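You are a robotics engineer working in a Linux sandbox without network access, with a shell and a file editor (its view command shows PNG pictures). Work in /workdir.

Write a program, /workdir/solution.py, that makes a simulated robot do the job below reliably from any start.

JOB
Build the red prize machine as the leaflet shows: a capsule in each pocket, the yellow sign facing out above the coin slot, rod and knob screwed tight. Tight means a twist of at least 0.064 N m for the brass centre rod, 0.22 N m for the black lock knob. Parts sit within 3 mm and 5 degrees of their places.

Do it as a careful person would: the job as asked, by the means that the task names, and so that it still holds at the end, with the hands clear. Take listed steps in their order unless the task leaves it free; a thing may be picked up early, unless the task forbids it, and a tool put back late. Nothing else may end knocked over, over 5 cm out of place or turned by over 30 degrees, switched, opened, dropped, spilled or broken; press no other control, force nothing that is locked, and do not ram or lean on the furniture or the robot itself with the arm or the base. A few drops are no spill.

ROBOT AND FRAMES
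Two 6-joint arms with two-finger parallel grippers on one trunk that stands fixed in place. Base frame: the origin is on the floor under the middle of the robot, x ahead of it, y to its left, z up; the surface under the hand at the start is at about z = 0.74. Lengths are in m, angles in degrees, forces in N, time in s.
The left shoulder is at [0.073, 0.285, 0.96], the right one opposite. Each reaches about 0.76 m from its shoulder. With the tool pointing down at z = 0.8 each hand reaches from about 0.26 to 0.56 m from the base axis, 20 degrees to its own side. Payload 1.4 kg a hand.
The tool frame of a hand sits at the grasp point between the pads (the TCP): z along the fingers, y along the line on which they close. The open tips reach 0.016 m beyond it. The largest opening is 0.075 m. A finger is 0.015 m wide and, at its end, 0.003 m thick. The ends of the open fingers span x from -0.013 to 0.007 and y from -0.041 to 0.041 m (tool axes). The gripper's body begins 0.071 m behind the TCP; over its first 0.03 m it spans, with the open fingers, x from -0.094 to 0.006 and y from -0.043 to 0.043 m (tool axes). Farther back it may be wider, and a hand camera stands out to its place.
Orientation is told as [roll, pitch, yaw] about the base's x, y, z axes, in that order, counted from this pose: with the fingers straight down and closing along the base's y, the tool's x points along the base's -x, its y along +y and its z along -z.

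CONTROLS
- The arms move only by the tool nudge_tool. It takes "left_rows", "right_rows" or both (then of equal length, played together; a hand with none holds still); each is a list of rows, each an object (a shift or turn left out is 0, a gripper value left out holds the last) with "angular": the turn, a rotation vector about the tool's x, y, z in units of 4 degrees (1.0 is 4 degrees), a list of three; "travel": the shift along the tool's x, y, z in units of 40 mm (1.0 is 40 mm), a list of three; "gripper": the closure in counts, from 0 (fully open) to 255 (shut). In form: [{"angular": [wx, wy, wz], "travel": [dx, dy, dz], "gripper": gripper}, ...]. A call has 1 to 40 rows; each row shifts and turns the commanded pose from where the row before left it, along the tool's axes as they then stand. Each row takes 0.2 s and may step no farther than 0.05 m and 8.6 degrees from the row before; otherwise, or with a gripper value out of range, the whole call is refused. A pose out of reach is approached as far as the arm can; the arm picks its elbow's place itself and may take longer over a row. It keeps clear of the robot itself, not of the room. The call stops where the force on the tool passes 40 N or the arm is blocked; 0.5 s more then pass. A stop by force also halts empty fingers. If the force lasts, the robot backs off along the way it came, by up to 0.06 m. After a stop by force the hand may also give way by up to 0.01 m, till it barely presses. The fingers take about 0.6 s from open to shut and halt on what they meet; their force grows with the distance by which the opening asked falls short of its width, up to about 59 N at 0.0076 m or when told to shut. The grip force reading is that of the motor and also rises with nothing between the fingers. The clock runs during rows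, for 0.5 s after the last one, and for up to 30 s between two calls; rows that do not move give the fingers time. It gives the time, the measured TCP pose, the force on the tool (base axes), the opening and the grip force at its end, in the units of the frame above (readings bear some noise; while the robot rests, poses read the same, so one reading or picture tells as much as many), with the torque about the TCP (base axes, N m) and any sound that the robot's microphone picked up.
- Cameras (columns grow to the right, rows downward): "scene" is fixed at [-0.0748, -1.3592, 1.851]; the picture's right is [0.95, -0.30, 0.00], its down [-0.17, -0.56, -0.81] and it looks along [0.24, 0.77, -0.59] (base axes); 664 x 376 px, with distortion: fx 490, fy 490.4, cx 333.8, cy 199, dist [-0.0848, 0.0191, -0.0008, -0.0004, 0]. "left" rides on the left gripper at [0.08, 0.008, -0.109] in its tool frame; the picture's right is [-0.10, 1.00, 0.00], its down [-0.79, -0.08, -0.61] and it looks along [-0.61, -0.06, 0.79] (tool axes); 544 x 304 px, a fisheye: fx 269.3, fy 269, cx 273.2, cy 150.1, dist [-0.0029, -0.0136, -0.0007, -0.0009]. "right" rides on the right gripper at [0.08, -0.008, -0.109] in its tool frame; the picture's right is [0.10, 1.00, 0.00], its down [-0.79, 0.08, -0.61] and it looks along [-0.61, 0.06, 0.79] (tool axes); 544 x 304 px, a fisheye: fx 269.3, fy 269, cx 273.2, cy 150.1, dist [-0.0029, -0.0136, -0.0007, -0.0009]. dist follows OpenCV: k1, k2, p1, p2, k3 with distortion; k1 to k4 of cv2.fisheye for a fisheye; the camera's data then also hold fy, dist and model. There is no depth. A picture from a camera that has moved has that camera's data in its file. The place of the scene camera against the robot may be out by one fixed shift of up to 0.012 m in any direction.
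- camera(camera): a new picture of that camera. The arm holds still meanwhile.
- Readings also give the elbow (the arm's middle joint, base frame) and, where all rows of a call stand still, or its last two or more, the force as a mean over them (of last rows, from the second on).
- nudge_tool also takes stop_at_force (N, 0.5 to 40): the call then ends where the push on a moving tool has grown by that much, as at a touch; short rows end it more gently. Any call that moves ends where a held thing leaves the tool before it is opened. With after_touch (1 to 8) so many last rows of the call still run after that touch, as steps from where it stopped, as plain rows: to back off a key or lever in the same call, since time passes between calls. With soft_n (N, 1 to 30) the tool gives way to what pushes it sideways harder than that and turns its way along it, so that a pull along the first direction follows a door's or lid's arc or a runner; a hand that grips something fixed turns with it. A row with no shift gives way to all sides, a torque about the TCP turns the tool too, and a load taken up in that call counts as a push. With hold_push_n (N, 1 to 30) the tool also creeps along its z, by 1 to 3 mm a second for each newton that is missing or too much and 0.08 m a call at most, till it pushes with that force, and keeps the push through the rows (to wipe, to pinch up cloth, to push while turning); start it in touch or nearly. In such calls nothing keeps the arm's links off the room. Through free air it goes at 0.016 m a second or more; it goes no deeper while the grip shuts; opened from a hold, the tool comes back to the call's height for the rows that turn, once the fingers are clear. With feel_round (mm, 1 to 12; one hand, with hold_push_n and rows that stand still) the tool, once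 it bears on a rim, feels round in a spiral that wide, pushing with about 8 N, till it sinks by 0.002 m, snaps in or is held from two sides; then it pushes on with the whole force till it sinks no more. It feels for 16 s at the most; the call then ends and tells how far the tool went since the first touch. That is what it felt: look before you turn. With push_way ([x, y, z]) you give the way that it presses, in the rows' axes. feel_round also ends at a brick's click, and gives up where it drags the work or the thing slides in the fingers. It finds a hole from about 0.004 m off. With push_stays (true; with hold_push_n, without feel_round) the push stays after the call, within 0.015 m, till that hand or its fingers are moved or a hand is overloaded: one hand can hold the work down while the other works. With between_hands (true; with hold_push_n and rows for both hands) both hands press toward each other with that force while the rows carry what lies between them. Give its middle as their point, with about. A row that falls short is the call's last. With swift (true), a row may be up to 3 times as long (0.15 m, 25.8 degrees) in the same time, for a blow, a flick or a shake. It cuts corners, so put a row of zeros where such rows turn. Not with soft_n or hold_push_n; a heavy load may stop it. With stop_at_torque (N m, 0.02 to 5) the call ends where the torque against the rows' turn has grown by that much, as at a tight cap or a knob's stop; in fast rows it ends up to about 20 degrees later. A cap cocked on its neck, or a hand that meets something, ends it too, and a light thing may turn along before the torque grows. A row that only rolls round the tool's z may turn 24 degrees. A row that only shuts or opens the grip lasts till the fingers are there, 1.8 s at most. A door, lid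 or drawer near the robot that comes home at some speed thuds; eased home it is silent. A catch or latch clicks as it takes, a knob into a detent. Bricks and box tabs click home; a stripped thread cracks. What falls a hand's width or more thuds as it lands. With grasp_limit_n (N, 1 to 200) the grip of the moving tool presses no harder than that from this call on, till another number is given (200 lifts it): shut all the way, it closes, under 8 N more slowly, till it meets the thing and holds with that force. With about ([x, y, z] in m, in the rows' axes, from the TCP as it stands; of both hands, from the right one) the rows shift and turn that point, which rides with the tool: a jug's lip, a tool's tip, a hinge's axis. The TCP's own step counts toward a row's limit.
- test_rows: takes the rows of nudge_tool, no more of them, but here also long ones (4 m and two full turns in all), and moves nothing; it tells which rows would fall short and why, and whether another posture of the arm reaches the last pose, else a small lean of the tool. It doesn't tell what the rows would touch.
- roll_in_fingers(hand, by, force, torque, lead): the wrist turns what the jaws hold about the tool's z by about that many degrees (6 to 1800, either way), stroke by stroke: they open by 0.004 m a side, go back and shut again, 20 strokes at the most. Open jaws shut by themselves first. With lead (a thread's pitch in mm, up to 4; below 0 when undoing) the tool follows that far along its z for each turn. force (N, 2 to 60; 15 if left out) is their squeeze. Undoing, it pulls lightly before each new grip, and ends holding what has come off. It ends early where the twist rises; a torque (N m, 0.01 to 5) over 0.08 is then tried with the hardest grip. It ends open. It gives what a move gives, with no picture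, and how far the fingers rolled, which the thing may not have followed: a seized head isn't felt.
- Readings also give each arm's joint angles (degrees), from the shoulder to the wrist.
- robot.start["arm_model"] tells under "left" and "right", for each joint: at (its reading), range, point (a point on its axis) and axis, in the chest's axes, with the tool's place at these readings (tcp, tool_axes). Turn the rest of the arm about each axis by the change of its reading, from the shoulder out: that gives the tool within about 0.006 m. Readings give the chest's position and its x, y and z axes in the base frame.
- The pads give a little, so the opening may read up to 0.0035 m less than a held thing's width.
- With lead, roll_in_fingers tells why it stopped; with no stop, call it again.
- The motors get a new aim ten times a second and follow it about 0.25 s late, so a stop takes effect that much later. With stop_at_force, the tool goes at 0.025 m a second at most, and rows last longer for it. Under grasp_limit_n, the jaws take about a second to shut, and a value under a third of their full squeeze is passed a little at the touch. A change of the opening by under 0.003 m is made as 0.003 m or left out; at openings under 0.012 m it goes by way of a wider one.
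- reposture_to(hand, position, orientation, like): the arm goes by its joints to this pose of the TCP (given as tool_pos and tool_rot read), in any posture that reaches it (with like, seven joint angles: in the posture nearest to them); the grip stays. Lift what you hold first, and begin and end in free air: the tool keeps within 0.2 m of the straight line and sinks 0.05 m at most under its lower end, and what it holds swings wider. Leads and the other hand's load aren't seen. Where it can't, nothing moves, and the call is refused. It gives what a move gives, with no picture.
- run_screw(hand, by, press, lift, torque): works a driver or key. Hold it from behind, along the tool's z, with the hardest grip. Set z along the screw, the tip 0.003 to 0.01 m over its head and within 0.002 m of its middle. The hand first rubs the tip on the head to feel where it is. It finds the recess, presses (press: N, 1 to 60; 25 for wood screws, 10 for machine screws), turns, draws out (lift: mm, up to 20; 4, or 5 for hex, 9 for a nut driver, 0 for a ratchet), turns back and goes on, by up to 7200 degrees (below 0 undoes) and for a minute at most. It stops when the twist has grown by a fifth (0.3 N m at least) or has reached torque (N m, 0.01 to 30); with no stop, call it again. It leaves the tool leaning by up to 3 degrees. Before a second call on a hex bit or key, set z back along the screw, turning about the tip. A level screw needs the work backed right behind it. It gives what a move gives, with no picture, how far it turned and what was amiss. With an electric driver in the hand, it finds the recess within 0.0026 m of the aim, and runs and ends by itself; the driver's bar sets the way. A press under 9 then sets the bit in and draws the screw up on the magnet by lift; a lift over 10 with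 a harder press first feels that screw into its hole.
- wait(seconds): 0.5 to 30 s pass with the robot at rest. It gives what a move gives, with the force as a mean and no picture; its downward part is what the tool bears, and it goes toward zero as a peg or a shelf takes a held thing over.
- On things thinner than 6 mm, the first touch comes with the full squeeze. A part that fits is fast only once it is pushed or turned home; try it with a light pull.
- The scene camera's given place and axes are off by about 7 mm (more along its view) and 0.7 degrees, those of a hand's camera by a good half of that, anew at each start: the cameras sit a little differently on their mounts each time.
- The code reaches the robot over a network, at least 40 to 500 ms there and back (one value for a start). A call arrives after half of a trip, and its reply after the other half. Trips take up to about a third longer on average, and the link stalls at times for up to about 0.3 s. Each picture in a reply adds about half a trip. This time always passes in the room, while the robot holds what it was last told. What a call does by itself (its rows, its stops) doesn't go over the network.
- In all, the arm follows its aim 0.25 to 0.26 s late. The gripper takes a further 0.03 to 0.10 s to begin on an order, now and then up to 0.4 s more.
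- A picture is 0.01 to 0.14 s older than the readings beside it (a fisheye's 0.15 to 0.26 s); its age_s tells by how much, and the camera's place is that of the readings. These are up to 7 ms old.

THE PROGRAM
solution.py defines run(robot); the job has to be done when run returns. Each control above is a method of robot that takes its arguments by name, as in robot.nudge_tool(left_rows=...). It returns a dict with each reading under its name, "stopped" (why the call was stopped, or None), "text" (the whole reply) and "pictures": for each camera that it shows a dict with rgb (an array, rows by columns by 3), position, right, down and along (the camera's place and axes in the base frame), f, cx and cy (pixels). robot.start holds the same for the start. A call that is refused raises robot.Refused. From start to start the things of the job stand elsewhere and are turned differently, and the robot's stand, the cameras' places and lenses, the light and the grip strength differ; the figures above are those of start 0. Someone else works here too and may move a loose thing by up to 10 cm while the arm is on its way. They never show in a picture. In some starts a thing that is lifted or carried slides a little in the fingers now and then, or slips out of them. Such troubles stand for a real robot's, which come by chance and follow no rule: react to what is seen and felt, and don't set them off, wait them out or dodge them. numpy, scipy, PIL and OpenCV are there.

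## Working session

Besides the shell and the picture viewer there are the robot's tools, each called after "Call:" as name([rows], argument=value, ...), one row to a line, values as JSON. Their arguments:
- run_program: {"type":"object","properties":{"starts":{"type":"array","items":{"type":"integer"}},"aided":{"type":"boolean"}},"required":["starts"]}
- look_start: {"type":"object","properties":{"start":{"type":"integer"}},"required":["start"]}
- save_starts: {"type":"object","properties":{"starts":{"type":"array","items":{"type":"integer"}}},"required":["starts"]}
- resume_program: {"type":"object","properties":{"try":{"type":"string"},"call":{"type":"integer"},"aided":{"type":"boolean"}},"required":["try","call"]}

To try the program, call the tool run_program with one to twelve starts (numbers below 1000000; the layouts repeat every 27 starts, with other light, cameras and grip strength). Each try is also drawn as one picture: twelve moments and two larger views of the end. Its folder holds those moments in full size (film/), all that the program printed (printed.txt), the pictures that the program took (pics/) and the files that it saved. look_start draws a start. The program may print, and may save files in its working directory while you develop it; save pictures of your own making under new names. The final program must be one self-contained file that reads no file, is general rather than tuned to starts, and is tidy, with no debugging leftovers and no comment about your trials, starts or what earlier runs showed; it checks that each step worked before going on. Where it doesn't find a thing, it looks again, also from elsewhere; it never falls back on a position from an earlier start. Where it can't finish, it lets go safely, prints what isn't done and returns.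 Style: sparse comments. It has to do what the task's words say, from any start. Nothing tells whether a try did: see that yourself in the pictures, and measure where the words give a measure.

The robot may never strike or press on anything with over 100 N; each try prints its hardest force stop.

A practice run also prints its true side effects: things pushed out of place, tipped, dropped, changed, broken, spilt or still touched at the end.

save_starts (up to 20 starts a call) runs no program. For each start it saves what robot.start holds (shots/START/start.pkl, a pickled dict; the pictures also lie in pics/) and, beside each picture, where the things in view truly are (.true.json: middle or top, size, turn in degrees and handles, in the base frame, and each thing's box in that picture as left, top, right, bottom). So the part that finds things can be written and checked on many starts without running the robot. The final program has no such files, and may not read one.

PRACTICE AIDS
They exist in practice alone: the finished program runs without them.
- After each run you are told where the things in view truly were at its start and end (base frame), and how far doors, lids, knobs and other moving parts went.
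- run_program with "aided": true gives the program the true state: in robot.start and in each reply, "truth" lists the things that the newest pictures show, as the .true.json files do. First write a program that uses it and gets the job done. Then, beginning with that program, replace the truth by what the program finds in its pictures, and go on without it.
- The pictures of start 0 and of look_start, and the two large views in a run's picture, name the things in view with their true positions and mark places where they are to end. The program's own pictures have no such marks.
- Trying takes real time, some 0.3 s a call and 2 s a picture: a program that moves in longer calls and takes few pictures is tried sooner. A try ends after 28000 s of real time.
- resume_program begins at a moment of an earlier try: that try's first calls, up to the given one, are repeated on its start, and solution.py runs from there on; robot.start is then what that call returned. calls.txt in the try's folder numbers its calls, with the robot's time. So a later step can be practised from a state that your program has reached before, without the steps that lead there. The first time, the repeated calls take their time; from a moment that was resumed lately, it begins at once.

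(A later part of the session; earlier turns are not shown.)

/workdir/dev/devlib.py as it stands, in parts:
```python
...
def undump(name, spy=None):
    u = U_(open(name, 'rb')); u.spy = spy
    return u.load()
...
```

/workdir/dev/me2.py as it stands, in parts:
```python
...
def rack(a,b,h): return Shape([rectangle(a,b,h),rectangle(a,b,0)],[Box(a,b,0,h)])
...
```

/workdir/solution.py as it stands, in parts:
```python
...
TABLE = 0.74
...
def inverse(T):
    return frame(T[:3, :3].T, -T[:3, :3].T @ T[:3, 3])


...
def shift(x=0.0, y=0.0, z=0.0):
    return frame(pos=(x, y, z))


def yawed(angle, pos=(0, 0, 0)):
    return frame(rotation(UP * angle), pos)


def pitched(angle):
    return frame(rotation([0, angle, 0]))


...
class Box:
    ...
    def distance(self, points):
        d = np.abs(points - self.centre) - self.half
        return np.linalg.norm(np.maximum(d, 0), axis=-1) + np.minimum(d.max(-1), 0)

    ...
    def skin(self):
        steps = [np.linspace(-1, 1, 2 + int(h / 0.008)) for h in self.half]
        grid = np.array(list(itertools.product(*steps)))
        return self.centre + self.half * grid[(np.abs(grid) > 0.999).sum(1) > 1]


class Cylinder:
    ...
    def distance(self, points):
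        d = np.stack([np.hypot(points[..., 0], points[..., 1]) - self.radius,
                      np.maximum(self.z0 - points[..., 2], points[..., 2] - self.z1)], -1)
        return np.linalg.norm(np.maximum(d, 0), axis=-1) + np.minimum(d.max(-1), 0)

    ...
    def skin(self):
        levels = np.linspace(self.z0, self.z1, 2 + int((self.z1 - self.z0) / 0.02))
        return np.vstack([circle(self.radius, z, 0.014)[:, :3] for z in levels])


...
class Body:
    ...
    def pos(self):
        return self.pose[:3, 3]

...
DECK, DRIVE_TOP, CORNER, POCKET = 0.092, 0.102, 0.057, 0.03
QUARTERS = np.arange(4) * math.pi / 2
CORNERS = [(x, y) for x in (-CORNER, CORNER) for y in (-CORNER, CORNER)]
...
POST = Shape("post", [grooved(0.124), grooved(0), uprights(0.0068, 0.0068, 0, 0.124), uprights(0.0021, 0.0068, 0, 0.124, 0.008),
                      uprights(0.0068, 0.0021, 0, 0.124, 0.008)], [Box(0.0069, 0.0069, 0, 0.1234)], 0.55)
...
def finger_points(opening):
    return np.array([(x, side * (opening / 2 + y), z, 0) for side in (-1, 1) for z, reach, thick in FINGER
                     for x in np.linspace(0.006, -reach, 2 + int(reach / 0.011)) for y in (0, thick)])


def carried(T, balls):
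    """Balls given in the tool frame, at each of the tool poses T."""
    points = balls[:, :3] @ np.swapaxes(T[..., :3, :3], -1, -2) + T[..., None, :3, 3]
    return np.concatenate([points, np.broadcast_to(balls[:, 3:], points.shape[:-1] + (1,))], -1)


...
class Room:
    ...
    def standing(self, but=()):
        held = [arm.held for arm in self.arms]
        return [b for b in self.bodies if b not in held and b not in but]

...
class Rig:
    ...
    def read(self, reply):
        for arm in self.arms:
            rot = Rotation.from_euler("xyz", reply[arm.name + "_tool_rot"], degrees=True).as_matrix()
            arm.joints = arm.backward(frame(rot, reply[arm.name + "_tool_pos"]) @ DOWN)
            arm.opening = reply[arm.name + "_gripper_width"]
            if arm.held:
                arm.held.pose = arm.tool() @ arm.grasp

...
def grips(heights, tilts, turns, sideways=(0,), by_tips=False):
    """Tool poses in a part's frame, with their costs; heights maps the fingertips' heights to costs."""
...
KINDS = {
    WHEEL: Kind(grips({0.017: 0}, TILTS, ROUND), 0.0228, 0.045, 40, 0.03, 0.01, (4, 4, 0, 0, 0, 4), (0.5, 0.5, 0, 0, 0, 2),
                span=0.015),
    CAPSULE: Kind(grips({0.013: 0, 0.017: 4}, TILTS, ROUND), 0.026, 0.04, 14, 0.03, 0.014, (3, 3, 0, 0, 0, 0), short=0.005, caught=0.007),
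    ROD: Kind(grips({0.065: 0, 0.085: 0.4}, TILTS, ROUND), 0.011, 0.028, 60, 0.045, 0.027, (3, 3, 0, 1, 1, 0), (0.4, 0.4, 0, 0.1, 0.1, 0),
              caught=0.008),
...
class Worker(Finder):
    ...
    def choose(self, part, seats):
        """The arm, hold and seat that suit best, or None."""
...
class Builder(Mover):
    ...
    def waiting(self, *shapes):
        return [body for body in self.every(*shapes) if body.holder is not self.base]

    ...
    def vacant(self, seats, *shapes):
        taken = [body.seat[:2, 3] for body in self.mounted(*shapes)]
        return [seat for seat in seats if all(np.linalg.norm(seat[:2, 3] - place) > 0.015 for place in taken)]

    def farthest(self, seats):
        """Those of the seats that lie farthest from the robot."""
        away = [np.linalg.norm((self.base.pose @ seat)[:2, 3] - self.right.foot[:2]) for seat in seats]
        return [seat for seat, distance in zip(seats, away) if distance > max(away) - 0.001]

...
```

View /tmp/a.png

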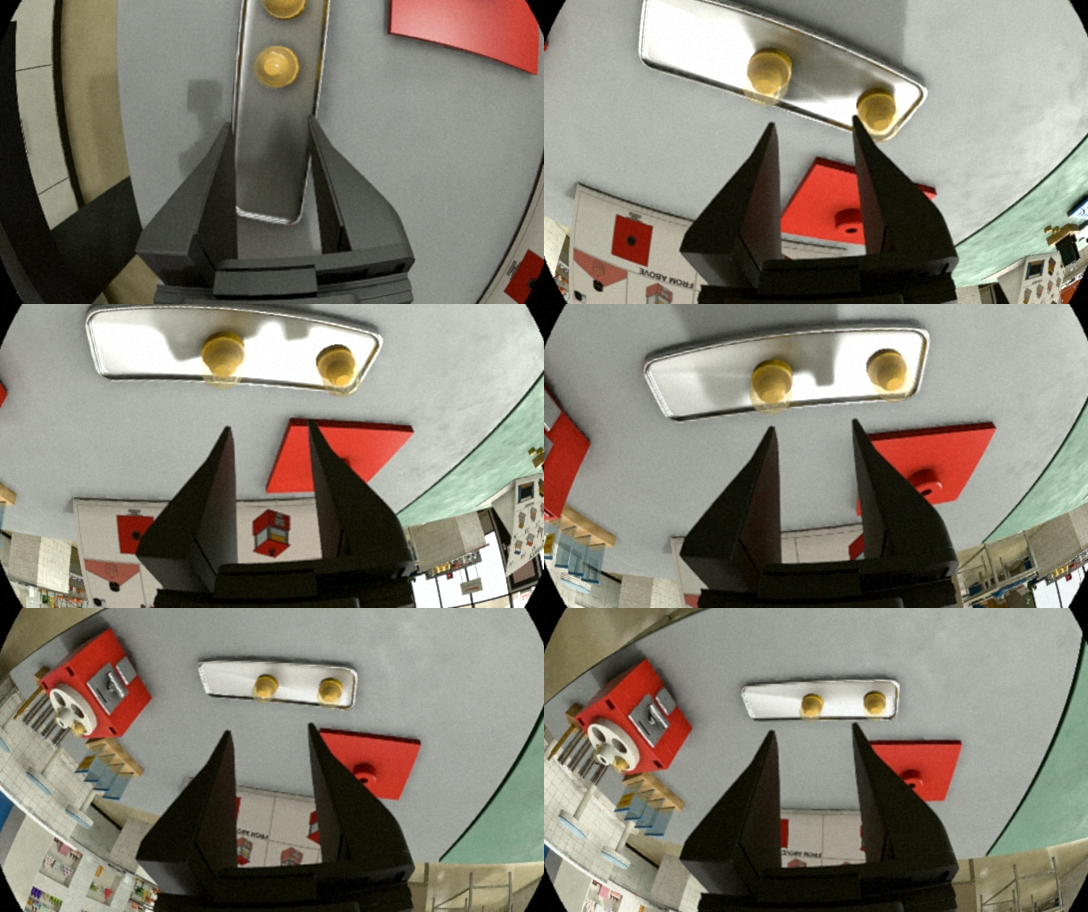

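```bash
cd /workdir && ls runs/039_start216/pics/*.png | sed 's/.*\///' | sort -n | tail -32 | tr '\n' ' '; echo; ls runs/*/ck_rod.pkl | wc -l; ls runs/03[3-8]*/ck_rod.pkl | tr '\n' ' '; cat src/b_kin.py; nproc; df -h /workdir | tail -1
```

```text
484_right.png 485_left.png 488_right.png 491_right.png 499_left.png 500_right.png 501_left.png 504_right.png 505_left.png 507_right.png 508_left.png 516_right.png 517_left.png 520_right.png 524_right.png 532_right.png 534_right.png 536_right.png 538_right.png 541_right.png 543_right.png 545_right.png 547_right.png 549_right.png 551_right.png 553_right.png 555_right.png 557_right.png 559_right.png 561_right.png 563_right.png 567_right.png 
69
runs/034_start108/ck_rod.pkl runs/034_start110/ck_rod.pkl runs/034_start113/ck_rod.pkl runs/034_start115/ck_rod.pkl runs/034_start116/ck_rod.pkl runs/034_start118/ck_rod.pkl runs/034_start119/ck_rod.pkl runs/034_start120/ck_rod.pkl runs/034_start121/ck_rod.pkl runs/034_start124/ck_rod.pkl runs/034_start129/ck_rod.pkl runs/035_start109/ck_rod.pkl runs/035_start111/ck_rod.pkl runs/035_start112/ck_rod.pkl runs/035_start114/ck_rod.pkl runs/035_start117/ck_rod.pkl runs/035_start122/ck_rod.pkl runs/035_start123/ck_rod.pkl runs/035_start126/ck_rod.pkl runs/035_start127/ck_rod.pkl runs/035_start135/ck_rod.pkl runs/035_start147/ck_rod.pkl runs/035_start152/ck_rod.pkl 

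# ---------------------------------------------------------------- kinematics

UPPER_ARM, FOREARM, FOREARM_RISE, WRIST = 0.264, 0.245, 0.06, 0.074
STRAIGHT = math.atan2(FOREARM_RISE, FOREARM)
SHOULDER = np.array([0.02, 0.96])
TCP_FROM_WRIST = np.array([0.044, 0.0, 0.1663])
JOINT_RANGE = np.radians([[-148, 173], [-88, 118], [2, 175], [-88, 88], [2, 178], [-118, 118]])
STIFFNESS = np.array([80.0, 80.0, 80.0, 10.0, 10.0, 10.0])
STICKING = np.radians([0.2, 0.5, -0.6, 0.35, 0.3, 0.3])
CAL_MEAN = np.r_[np.zeros(6), np.radians([0.4, 0.5, 0.2]), np.zeros(11)]
CAL_SIGMA = np.r_[np.radians([1.0, 0.8, 1.2, 3, 3, 4, 0.5, 0.4, 0.3]), [0.003] * 3, [0.3 * DEG] * 3,
                  0.01, 0.007, 0.004, [0.4 * DEG] * 2]


def about(axis, angles):
    i, j = (axis + 1) % 3, (axis + 2) % 3
    rot = np.zeros(np.shape(angles) + (3, 3))
    rot[..., axis, axis] = 1
    rot[..., i, i] = rot[..., j, j] = np.cos(angles)
    rot[..., j, i] = np.sin(angles)
    rot[..., i, j] = -np.sin(angles)
    return rot


class Arm:
    """One arm. Joint angles are counted as on the right arm; cal holds how the readings err:
    six joint offsets, three sags, the camera's shift and turn, the arm's shift and lean."""

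    def __init__(self, name):
        self.name = name
        self.side = 1 if name == "left" else -1
        self.foot = np.array([0.06, 0.3 * self.side, 0.0])
        self.range = JOINT_RANGE.copy()
        if self.side > 0:
            self.range[0] = -self.range[0, ::-1]
        self.cal = CAL_MEAN.copy()
        self.mounts = []
        self.joints = self.aim = self.command = self.mount = self.window = None
        self.held = self.grasp = self.source = None
        self.opening = 0.075
        self.adrift = False

    def chain(self, q):
        """The tool's pose, and the places of shoulder, elbow, both wrist joints and the motor beside them."""
        swing = about(2, q[..., 0])
        out, pitch = swing[..., 0], q[..., 1] + q[..., 2]
        shoulder = self.foot + out * SHOULDER[0] + UP * SHOULDER[1]
        elbow = shoulder + (swing @ about(1, q[..., 1]))[..., 2] * UPPER_ARM
        bend = elbow + swing @ about(1, pitch - math.pi / 2) @ [FOREARM, 0, FOREARM_RISE]
        rot = swing @ about(1, pitch + q[..., 3] - math.pi)
        wrist = bend - rot[..., 2] * WRIST
        T = np.zeros(q.shape[:-1] + (4, 4))
        T[..., :3, :3] = rot @ about(0, math.pi / 2 - q[..., 4]) @ about(2, -q[..., 5]) @ DOWN[:3, :3]
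        T[..., :3, 3] = wrist + T[..., :3, :3] @ TCP_FROM_WRIST
        T[..., 3, 3] = 1
        return T, np.stack([shoulder, elbow, bend, wrist, wrist + rot[..., 0] * 0.07], -2)

    def forward(self, q):
        return self.chain(q)[0]

    def backward(self, T):
        """Joint angles for poses; NaN where the arm is too short."""
        wrist = T[..., :3, 3] - T[..., :3, :3] @ TCP_FROM_WRIST - self.foot
        swing = np.arctan2(wrist[..., 1], wrist[..., 0])
        rot = about(2, -swing) @ T[..., :3, :3] @ DOWN[:3, :3]
        sway = np.arcsin(np.clip(rot[..., 1, 2], -1, 1))
        pitch = np.arctan2(rot[..., 0, 2], rot[..., 2, 2])
        roll = np.arctan2(-rot[..., 1, 0], rot[..., 1, 1])
        r = np.hypot(wrist[..., 0], wrist[..., 1]) + WRIST * np.sin(pitch) - SHOULDER[0]
        z = wrist[..., 2] + WRIST * np.cos(pitch) - SHOULDER[1]
        fore, span = math.hypot(FOREARM, FOREARM_RISE), np.hypot(r, z)
        stretch = (span ** 2 - UPPER_ARM ** 2 - fore ** 2) / (2 * UPPER_ARM * fore)
        fold = np.where(stretch < 1.02, np.arccos(np.clip(stretch, -1, 1)), np.nan)
        lift = np.arctan2(r, z) - np.arctan2(fore * np.sin(fold), UPPER_ARM + fore * np.cos(fold))
        elbow = fold + STRAIGHT
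        bend = wrap(pitch + math.pi - lift - elbow)
        return np.stack([swing, lift, elbow, bend, math.pi / 2 + sway, roll], -1)

    def error(self, q, cal=None):
        cal = self.cal if cal is None else cal
        pitch = q[..., 1] + q[..., 2] + q[..., 3] - math.pi
        error = np.zeros(q.shape) + cal[:6]
        error[..., 1] += cal[6] * np.sin(q[..., 1])
        error[..., 3] -= cal[7] * np.sin(pitch)
        error[..., 4] += cal[8] * np.cos(q[..., 4])
        return error

    def stand(self, cal=None):
        cal = self.cal if cal is None else cal
        return nudged(np.eye(4), np.r_[cal[15:], 0], self.foot + UP * SHOULDER[1])

    def tool(self, q=None, cal=None):
        """Where the tool truly is at these readings."""
        q = self.joints if q is None else q
        return self.stand(cal) @ self.forward(q + self.error(q, cal))

    def solve(self, T):
        """The readings at which the tool truly is at T."""
        q = self.backward(inverse(self.stand()) @ T)
        return q - self.error(q - self.cal[:6])

    def margin(self, q):
        """Degrees to the nearest joint stop, 1.5 mm of spare reach counting as one; negative out of reach."""
        spare = 129 * (1 - np.cos(np.maximum(q[..., 2] - STRAIGHT, 0))) - 1.5
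        stops = np.minimum(q - self.range[:, 0], self.range[:, 1] - q).min(-1) / DEG
        return np.nan_to_num(np.minimum(stops, spare / 1.5), nan=-90.0)

    def lens(self, cal=None):
        """The camera's pose in the tool frame."""
        cal = self.cal if cal is None else cal
        return self.mount @ frame(rotation(cal[12:15]), cal[9:12])

    def note_mount(self, mount):
        self.mounts.append(twist_between(self.mount, mount) if self.mounts else np.zeros(6))
        step = self.mounts[-1] / len(self.mounts)
        self.mount = mount if self.mount is None else nudged(self.mount, step)

    def jacobian(self, q, centre):
        """The tool's twist about centre for a radian of each joint (columns)."""
        T = self.tool(q + 1e-5 * np.eye(7, 6))
        rates = (T[:6] @ inverse(T[6]) - np.eye(4)) / 1e-5
        return np.vstack([(rates @ np.r_[centre, 1])[:, :3].T, rates[:, 2, 1], rates[:, 0, 2], rates[:, 1, 0]])

    def play(self, q, centre):
        """One-sigma twists about centre by which the hand may lie off its calibrated pose."""
        turns = self.jacobian(q, centre) * np.radians([0.1, 0.08, 0.1, 0.25, 0.25, 0.3])
        return np.hstack([turns, spread(0.4, 0.4, 0.4, 0.05, 0.05, 0.05)])

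    def strain(self, q, centre, force, torque=(0, 0, 0)):
        """How far beyond q the joints must aim for the tool to exert this at centre."""
        return self.jacobian(q, centre).T @ np.r_[force, torque] / STIFFNESS

    def burden(self, q):
        """How far beyond q the joints must aim to bear the held part."""
        if not self.held:
            return np.zeros(6)
        return self.strain(q, apply(self.tool(q) @ self.grasp, self.held.shape.middle), UP * self.held.shape.weight)
2
/dev/vda        252G  7.1G   75G   9% /
```

```bash
cd /workdir && python3 -c "
import cv2,numpy as np
fs=['532_right','534_right','536_right','541_right','543_right','545_right']
t=[cv2.imread(f'runs/039_start216/pics/{f}.png') for f in fs]
cv2.imwrite('/tmp/a.png',np.vstack([np.hstack(t[:2]),np.hstack(t[2:4]),np.hstack(t[4:])]))"; sed -n 466,482p runs/039_start216/calls.txt | cut -c1-200
```

```text
466 1182.1 s nudge_tool
467 1186.5 s nudge_tool
468 1186.6 s camera
469 1189.6 s nudge_tool
470 1194.0 s nudge_tool
471 1195.6 s nudge_tool
472 1198.7 s nudge_tool
473 1203.1 s nudge_tool
474 1204.3 s nudge_tool
475 1205.7 s nudge_tool
476 1205.8 s camera
477 1208.5 s nudge_tool
478 1208.6 s camera
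479 1210.0 s nudge_tool
480 1210.1 s camera
481 1212.2 s nudge_tool
482 1212.3 s camera
```

View /tmp/a.png

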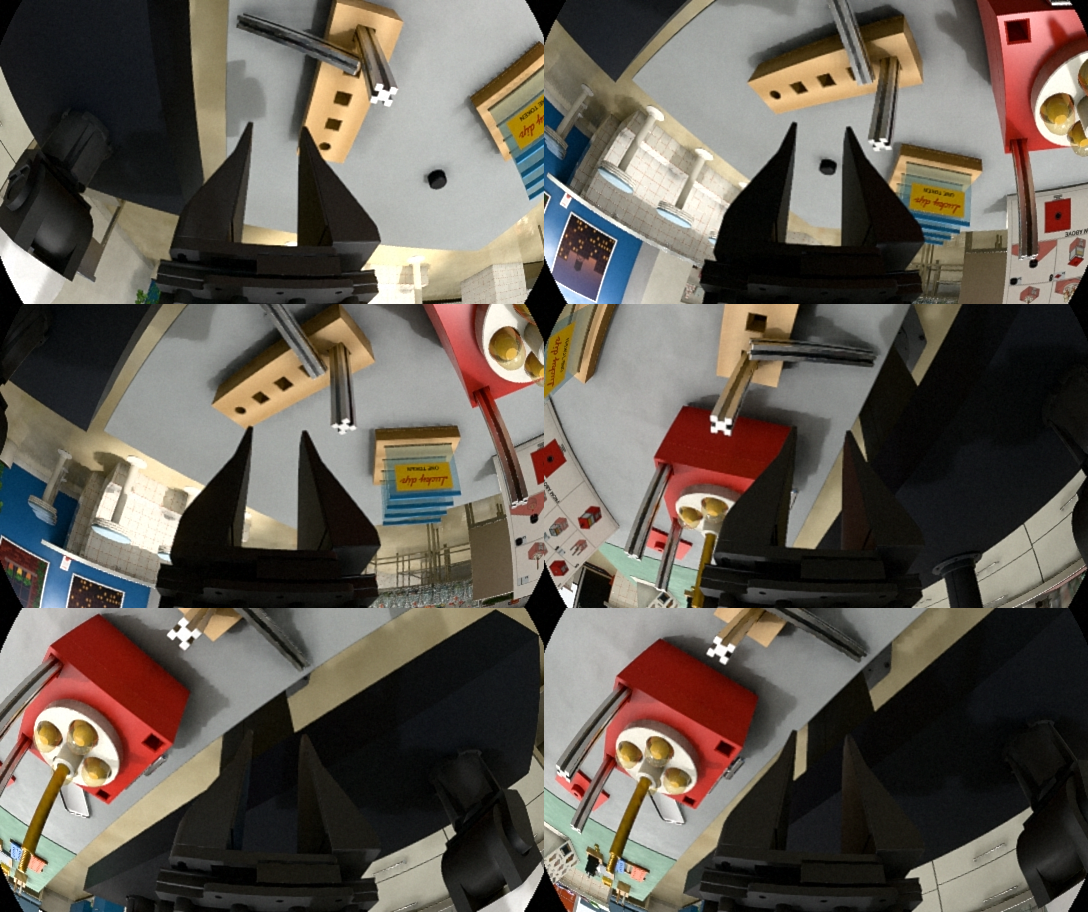

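```bash
cd /workdir && cat dev/build.py dev/ed.py && cp solution.py /tmp/keep_solution.py && cat > dev/feas.py <<'EOF'
import glob, sys, time
src = ''.join(open(f).read() for f in sorted(glob.glob('/workdir/src/*.py'))) + open('/workdir/dev/devlib.py').read()
exec(src)
rng = np.random.default_rng(0)
import copy
up = KINDS[POST]
holds = []
for tilts, turn in ((range(30, 91, 10), 0), (range(-30, -91, -10), 180)):
    h, c = grips({0.062: 0, 0.085: 0.4, 0.105: 0.8}, tilts, (turn,))
    for T in h: T[0, 3] += 0.005 - carried(T, finger_points(0))[:, 0].max()
    holds.append((h, c))
up.holds, up.costs = np.vstack([h for h, c in holds]), np.concatenate([c for h, c in holds])
tot = []
for d in sorted(glob.glob('/workdir/runs/035_*/ck_rod.pkl'))[:int(sys.argv[1])]:
    n, rig = undump(d)
    for a in rig.arms: a.__dict__.setdefault('adrift', False)
    seats = [yawed(a, (x, y, DECK - 0.024)) for x, y in CORNERS for a in QUARTERS]
    res = []
    for post in rig.waiting(POST)[::-1]:
        home = post.pos.copy(); rack = post.holder; slot = post.seat
        post.holder = None
        far = rig.farthest(rig.vacant(seats, POST))
        for k in range(5):
            while True:
                a = rng.uniform(0, 2 * np.pi)
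                mid = np.r_[home[:2] + rng.uniform(0.05, 0.11) * np.array([np.cos(a), np.sin(a)]), TABLE + 0.007]
                P = yawed(a + rng.normal(0, 0.4), mid)
                post.pose = P @ pitched(np.pi / 2) @ shift(z=-0.062)
                if min(b.distance(post.skin).min() for b in rig.room.standing([post])) > 0.002 and post.skin[:, 0].min() > 0.2: break
            out = ''
            for ss in (far, rig.vacant(seats, POST), [inverse(rig.base.pose) @ rack.pose @ slot @ yawed(a) for a in QUARTERS]):
                got = None
                for flip in (0, np.pi):
                    post.pose = P @ yawed(flip) @ pitched(np.pi / 2) @ shift(z=-0.062)
                    got = got or rig.choose(post, ss)
                out += got[0].name[0] if got else '-'
            res.append(out); tot.append([c != '-' for c in out])
        post.holder, post.seat = rig.base, far[0]
    print(d.split('/')[-2], ' '.join(res), flush=True)
tot = np.array(tot); print(tot.mean(0), tot.any(1).mean())
EOF
time python3 dev/feas.py 8
```

```text
import glob,sys
def source(extra=()):
    return ''.join(open(f).read() for f in sorted(glob.glob('/workdir/src/[a-z]_*.py')))+''.join('\n\n'+open(f).read() for f in extra)
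if __name__=='__main__':
    open('/workdir/solution.py','w').write(source(sys.argv[1:]))
    open('/workdir/dev/core.py','w').write(source())
def sub(path, old, new):
    path='/workdir/src/'+path.replace('.py','')+'.py'; s=open(path).read()
    assert s.count(old)==1, (path, s.count(old), old[:60])
    open(path,'w').write(s.replace(old,new))
def between(path, a, b, new):
    path='/workdir/src/'+path.replace('.py','')+'.py'; s=open(path).read(); assert s.count(a)==1, (path, s.count(a), a); i=s.index(a); j=s.index(b,i) if b else len(s)
    open(path,'w').write(s[:i]+new+s[j:])
035_start109 -rr -rr --- -r- -r- rrr --- rr- -rr rrr rrr rrr rr- -r- rr- rr- rrr rrr rrr rr-
035_start111 -rr rrr rrr rrr -rr --- rrr --- rrr rrr rrr rrr rrr -rr lrr rrr rr- rrr rrr rrr
035_start112 --- rr- rrr rrr --- --- --- rr- rr- rrr --- rr- --- rrr rrr --- --r --- --r rrr
035_start114 -r- rrr rrr -r- -r- rr- rr- rr- rr- rr- rrr rr- rr- rr- rr- rr- rrr rrr rrr rr-
035_start117 rrr --- rr- --- rrr --- rrr rrr --- rrr rrr rrr rr- rrr rrr rrr rrr rr- rr- ---
035_start122 rrr rr- rr- --- --- --r --r rrr rrr rrr --- rr- rrr --- rrr --- rrr rrr rrr rrr
035_start123 -rr rrr -rr rrr -rr -rr -rr rrr rrr rlr rrr lll lll rrr lll --- --- lll rrr ---
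035_start126 -rr -rr lrr llr -rr rrr -rr --- -r- --- rrr --- rrr rrr -r- rrr rrr --- --- rrr
[0.64 0.79 0.59] 0.8125
real	0m49.922s
user	0m49.776s
sys	0m0.052s
```

```bash
cd /workdir && for d in $(grep -l "slipped out" runs/*/log.txt); do echo $d; grep -B3 -m1 "slipped out" $d | cut -c1-150; done; ls runs/034_start108/*.jpg | tail -12
```

```text
runs/027_start8/log.txt
    return self.play(arm, path + [path[-1]] * rest, **options)
           ~~~~~~~~~^^^^^^^^^^^^^^^^^^^^^^^^^^^^^^^^^^^^^^^^^^
  File "solution.py", line 1431, in play
    raise Trouble(f"the {part.name} slipped out of the fingers")
runs/034_start108/log.txt
#759 fetch knob right tilt 20
#762 confirm knob 0.87/88
  #767 nudge_tool stopped in row 5 (right hand): the held thing left the tool
#768 trouble the knob slipped out of the fingers
runs/035_start112/log.txt
#638 fetch lid left tilt 20
#642 confirm lid 0.90/186 err -2.9 3.6 0.2 tilt 0
  #647 nudge_tool heard: thud | stopped in row 15 (left hand): the held thing left the tool
#648 trouble the lid slipped out of the fingers
runs/034_start108/f1437_hover.jpg
runs/034_start108/f1446_hover.jpg
runs/034_start108/f1450_hover.jpg
runs/034_start108/f1454_hover.jpg
runs/034_start108/f1460_hover.jpg
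runs/034_start108/f1466_hover.jpg
runs/034_start108/f1474_hover.jpg
runs/034_start108/f1478_hover.jpg
runs/034_start108/f1484_hover.jpg
runs/034_start108/f1488_hover.jpg
runs/034_start108/f1493_hover.jpg
runs/034_start108/f1497_hover.jpg
```

```bash
cd /workdir && grep -B4 -m1 "left the tool" runs/027_start8/log.txt | cut -c1-150; grep -n "line" runs/027_start8/log.txt | head; grep -A14 -m1 "slipped out" runs/034_start108/log.txt | cut -c1-120; ls runs/034_start108/f07[6-9]*.jpg; python3 -c "
import cv2,glob,numpy as np
fs=sorted(glob.glob('runs/034_start108/f07[5-9]*confirm*.jpg'))
print(fs)
t=[cv2.resize(cv2.imread(f)[:400,250:850],(450,300)) for f in fs[-6:]]
while len(t)<6: t.append(t[0]*0)
cv2.imwrite('/tmp/a.png',np.vstack([np.hstack(t[:3]),np.hstack(t[3:6])]))"
```

```text
#618 low 20.0 0.3 -0.6 23.4 0.1 -0.1 -0.1
#619 low 11.0 3.1 -2.1 16.7 -0.5 -0.9 0.0
#620 low -3.0 6.8 -4.2 9.0 -1.0 -2.0 0.1
#622 trouble the rod does not go in
  #623 nudge_tool heard: thud, thud | stopped in row 21 (right hand): the held thing left the tool
201:  File "solution.py", line 1933, in mount
203:  File "solution.py", line 1647, in insert
210:  File "solution.py", line 1503, in go
213:  File "solution.py", line 1056, in travel
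216:  File "solution.py", line 1048, in follow
219:  File "solution.py", line 1431, in play
#768 trouble the knob slipped out of the fingers
#770 confirm knob 0.14/14
#774 spot knob 0.85/91 0.84/87
#776 confirm knob 0.65/68
#776 fetch knob right tilt 30
#779 confirm knob 0.68/66
#789 slip 16(-4) -28(8)
#789 hover knob 0.68/38 0.78/16 -1.6 -2.3 37.6 2.4 4.4 0.0
#794 hover knob 0.63/36 0.91/16 -0.4 -0.1 9.9 -0.1 -0.1 -0.2
#795 low 0.9 -0.3 -0.2 8.0 -0.6 -0.2 -0.2
#796 low -3.1 -0.0 -0.4 7.9 -1.0 -0.3 -0.2
#800 slip 18(0) 13(0)
#800 hover knob 0.67/37 0.86/18 -0.4 0.5 31.7 -0.2 -0.2 -0.1
#804 hover knob 0.61/34 0.92/17 -0.6 0.2 9.0 -0.2 -0.1 -0.2
#805 low 0.0 0.2 -0.3 7.7 -0.8 -0.4 0.1
runs/034_start108/f0762_confirm.jpg
runs/034_start108/f0770_confirm.jpg
runs/034_start108/f0774_spot.jpg
runs/034_start108/f0776_confirm.jpg
runs/034_start108/f0779_confirm.jpg
runs/034_start108/f0789_hover.jpg
runs/034_start108/f0794_hover.jpg
['runs/034_start108/f0753_confirm.jpg', 'runs/034_start108/f0759_confirm.jpg', 'runs/034_start108/f0762_confirm.jpg', 'runs/034_start108/f0770_confirm.jpg', 'runs/034_start108/f0776_confirm.jpg', 'runs/034_start108/f0779_confirm.jpg']
```

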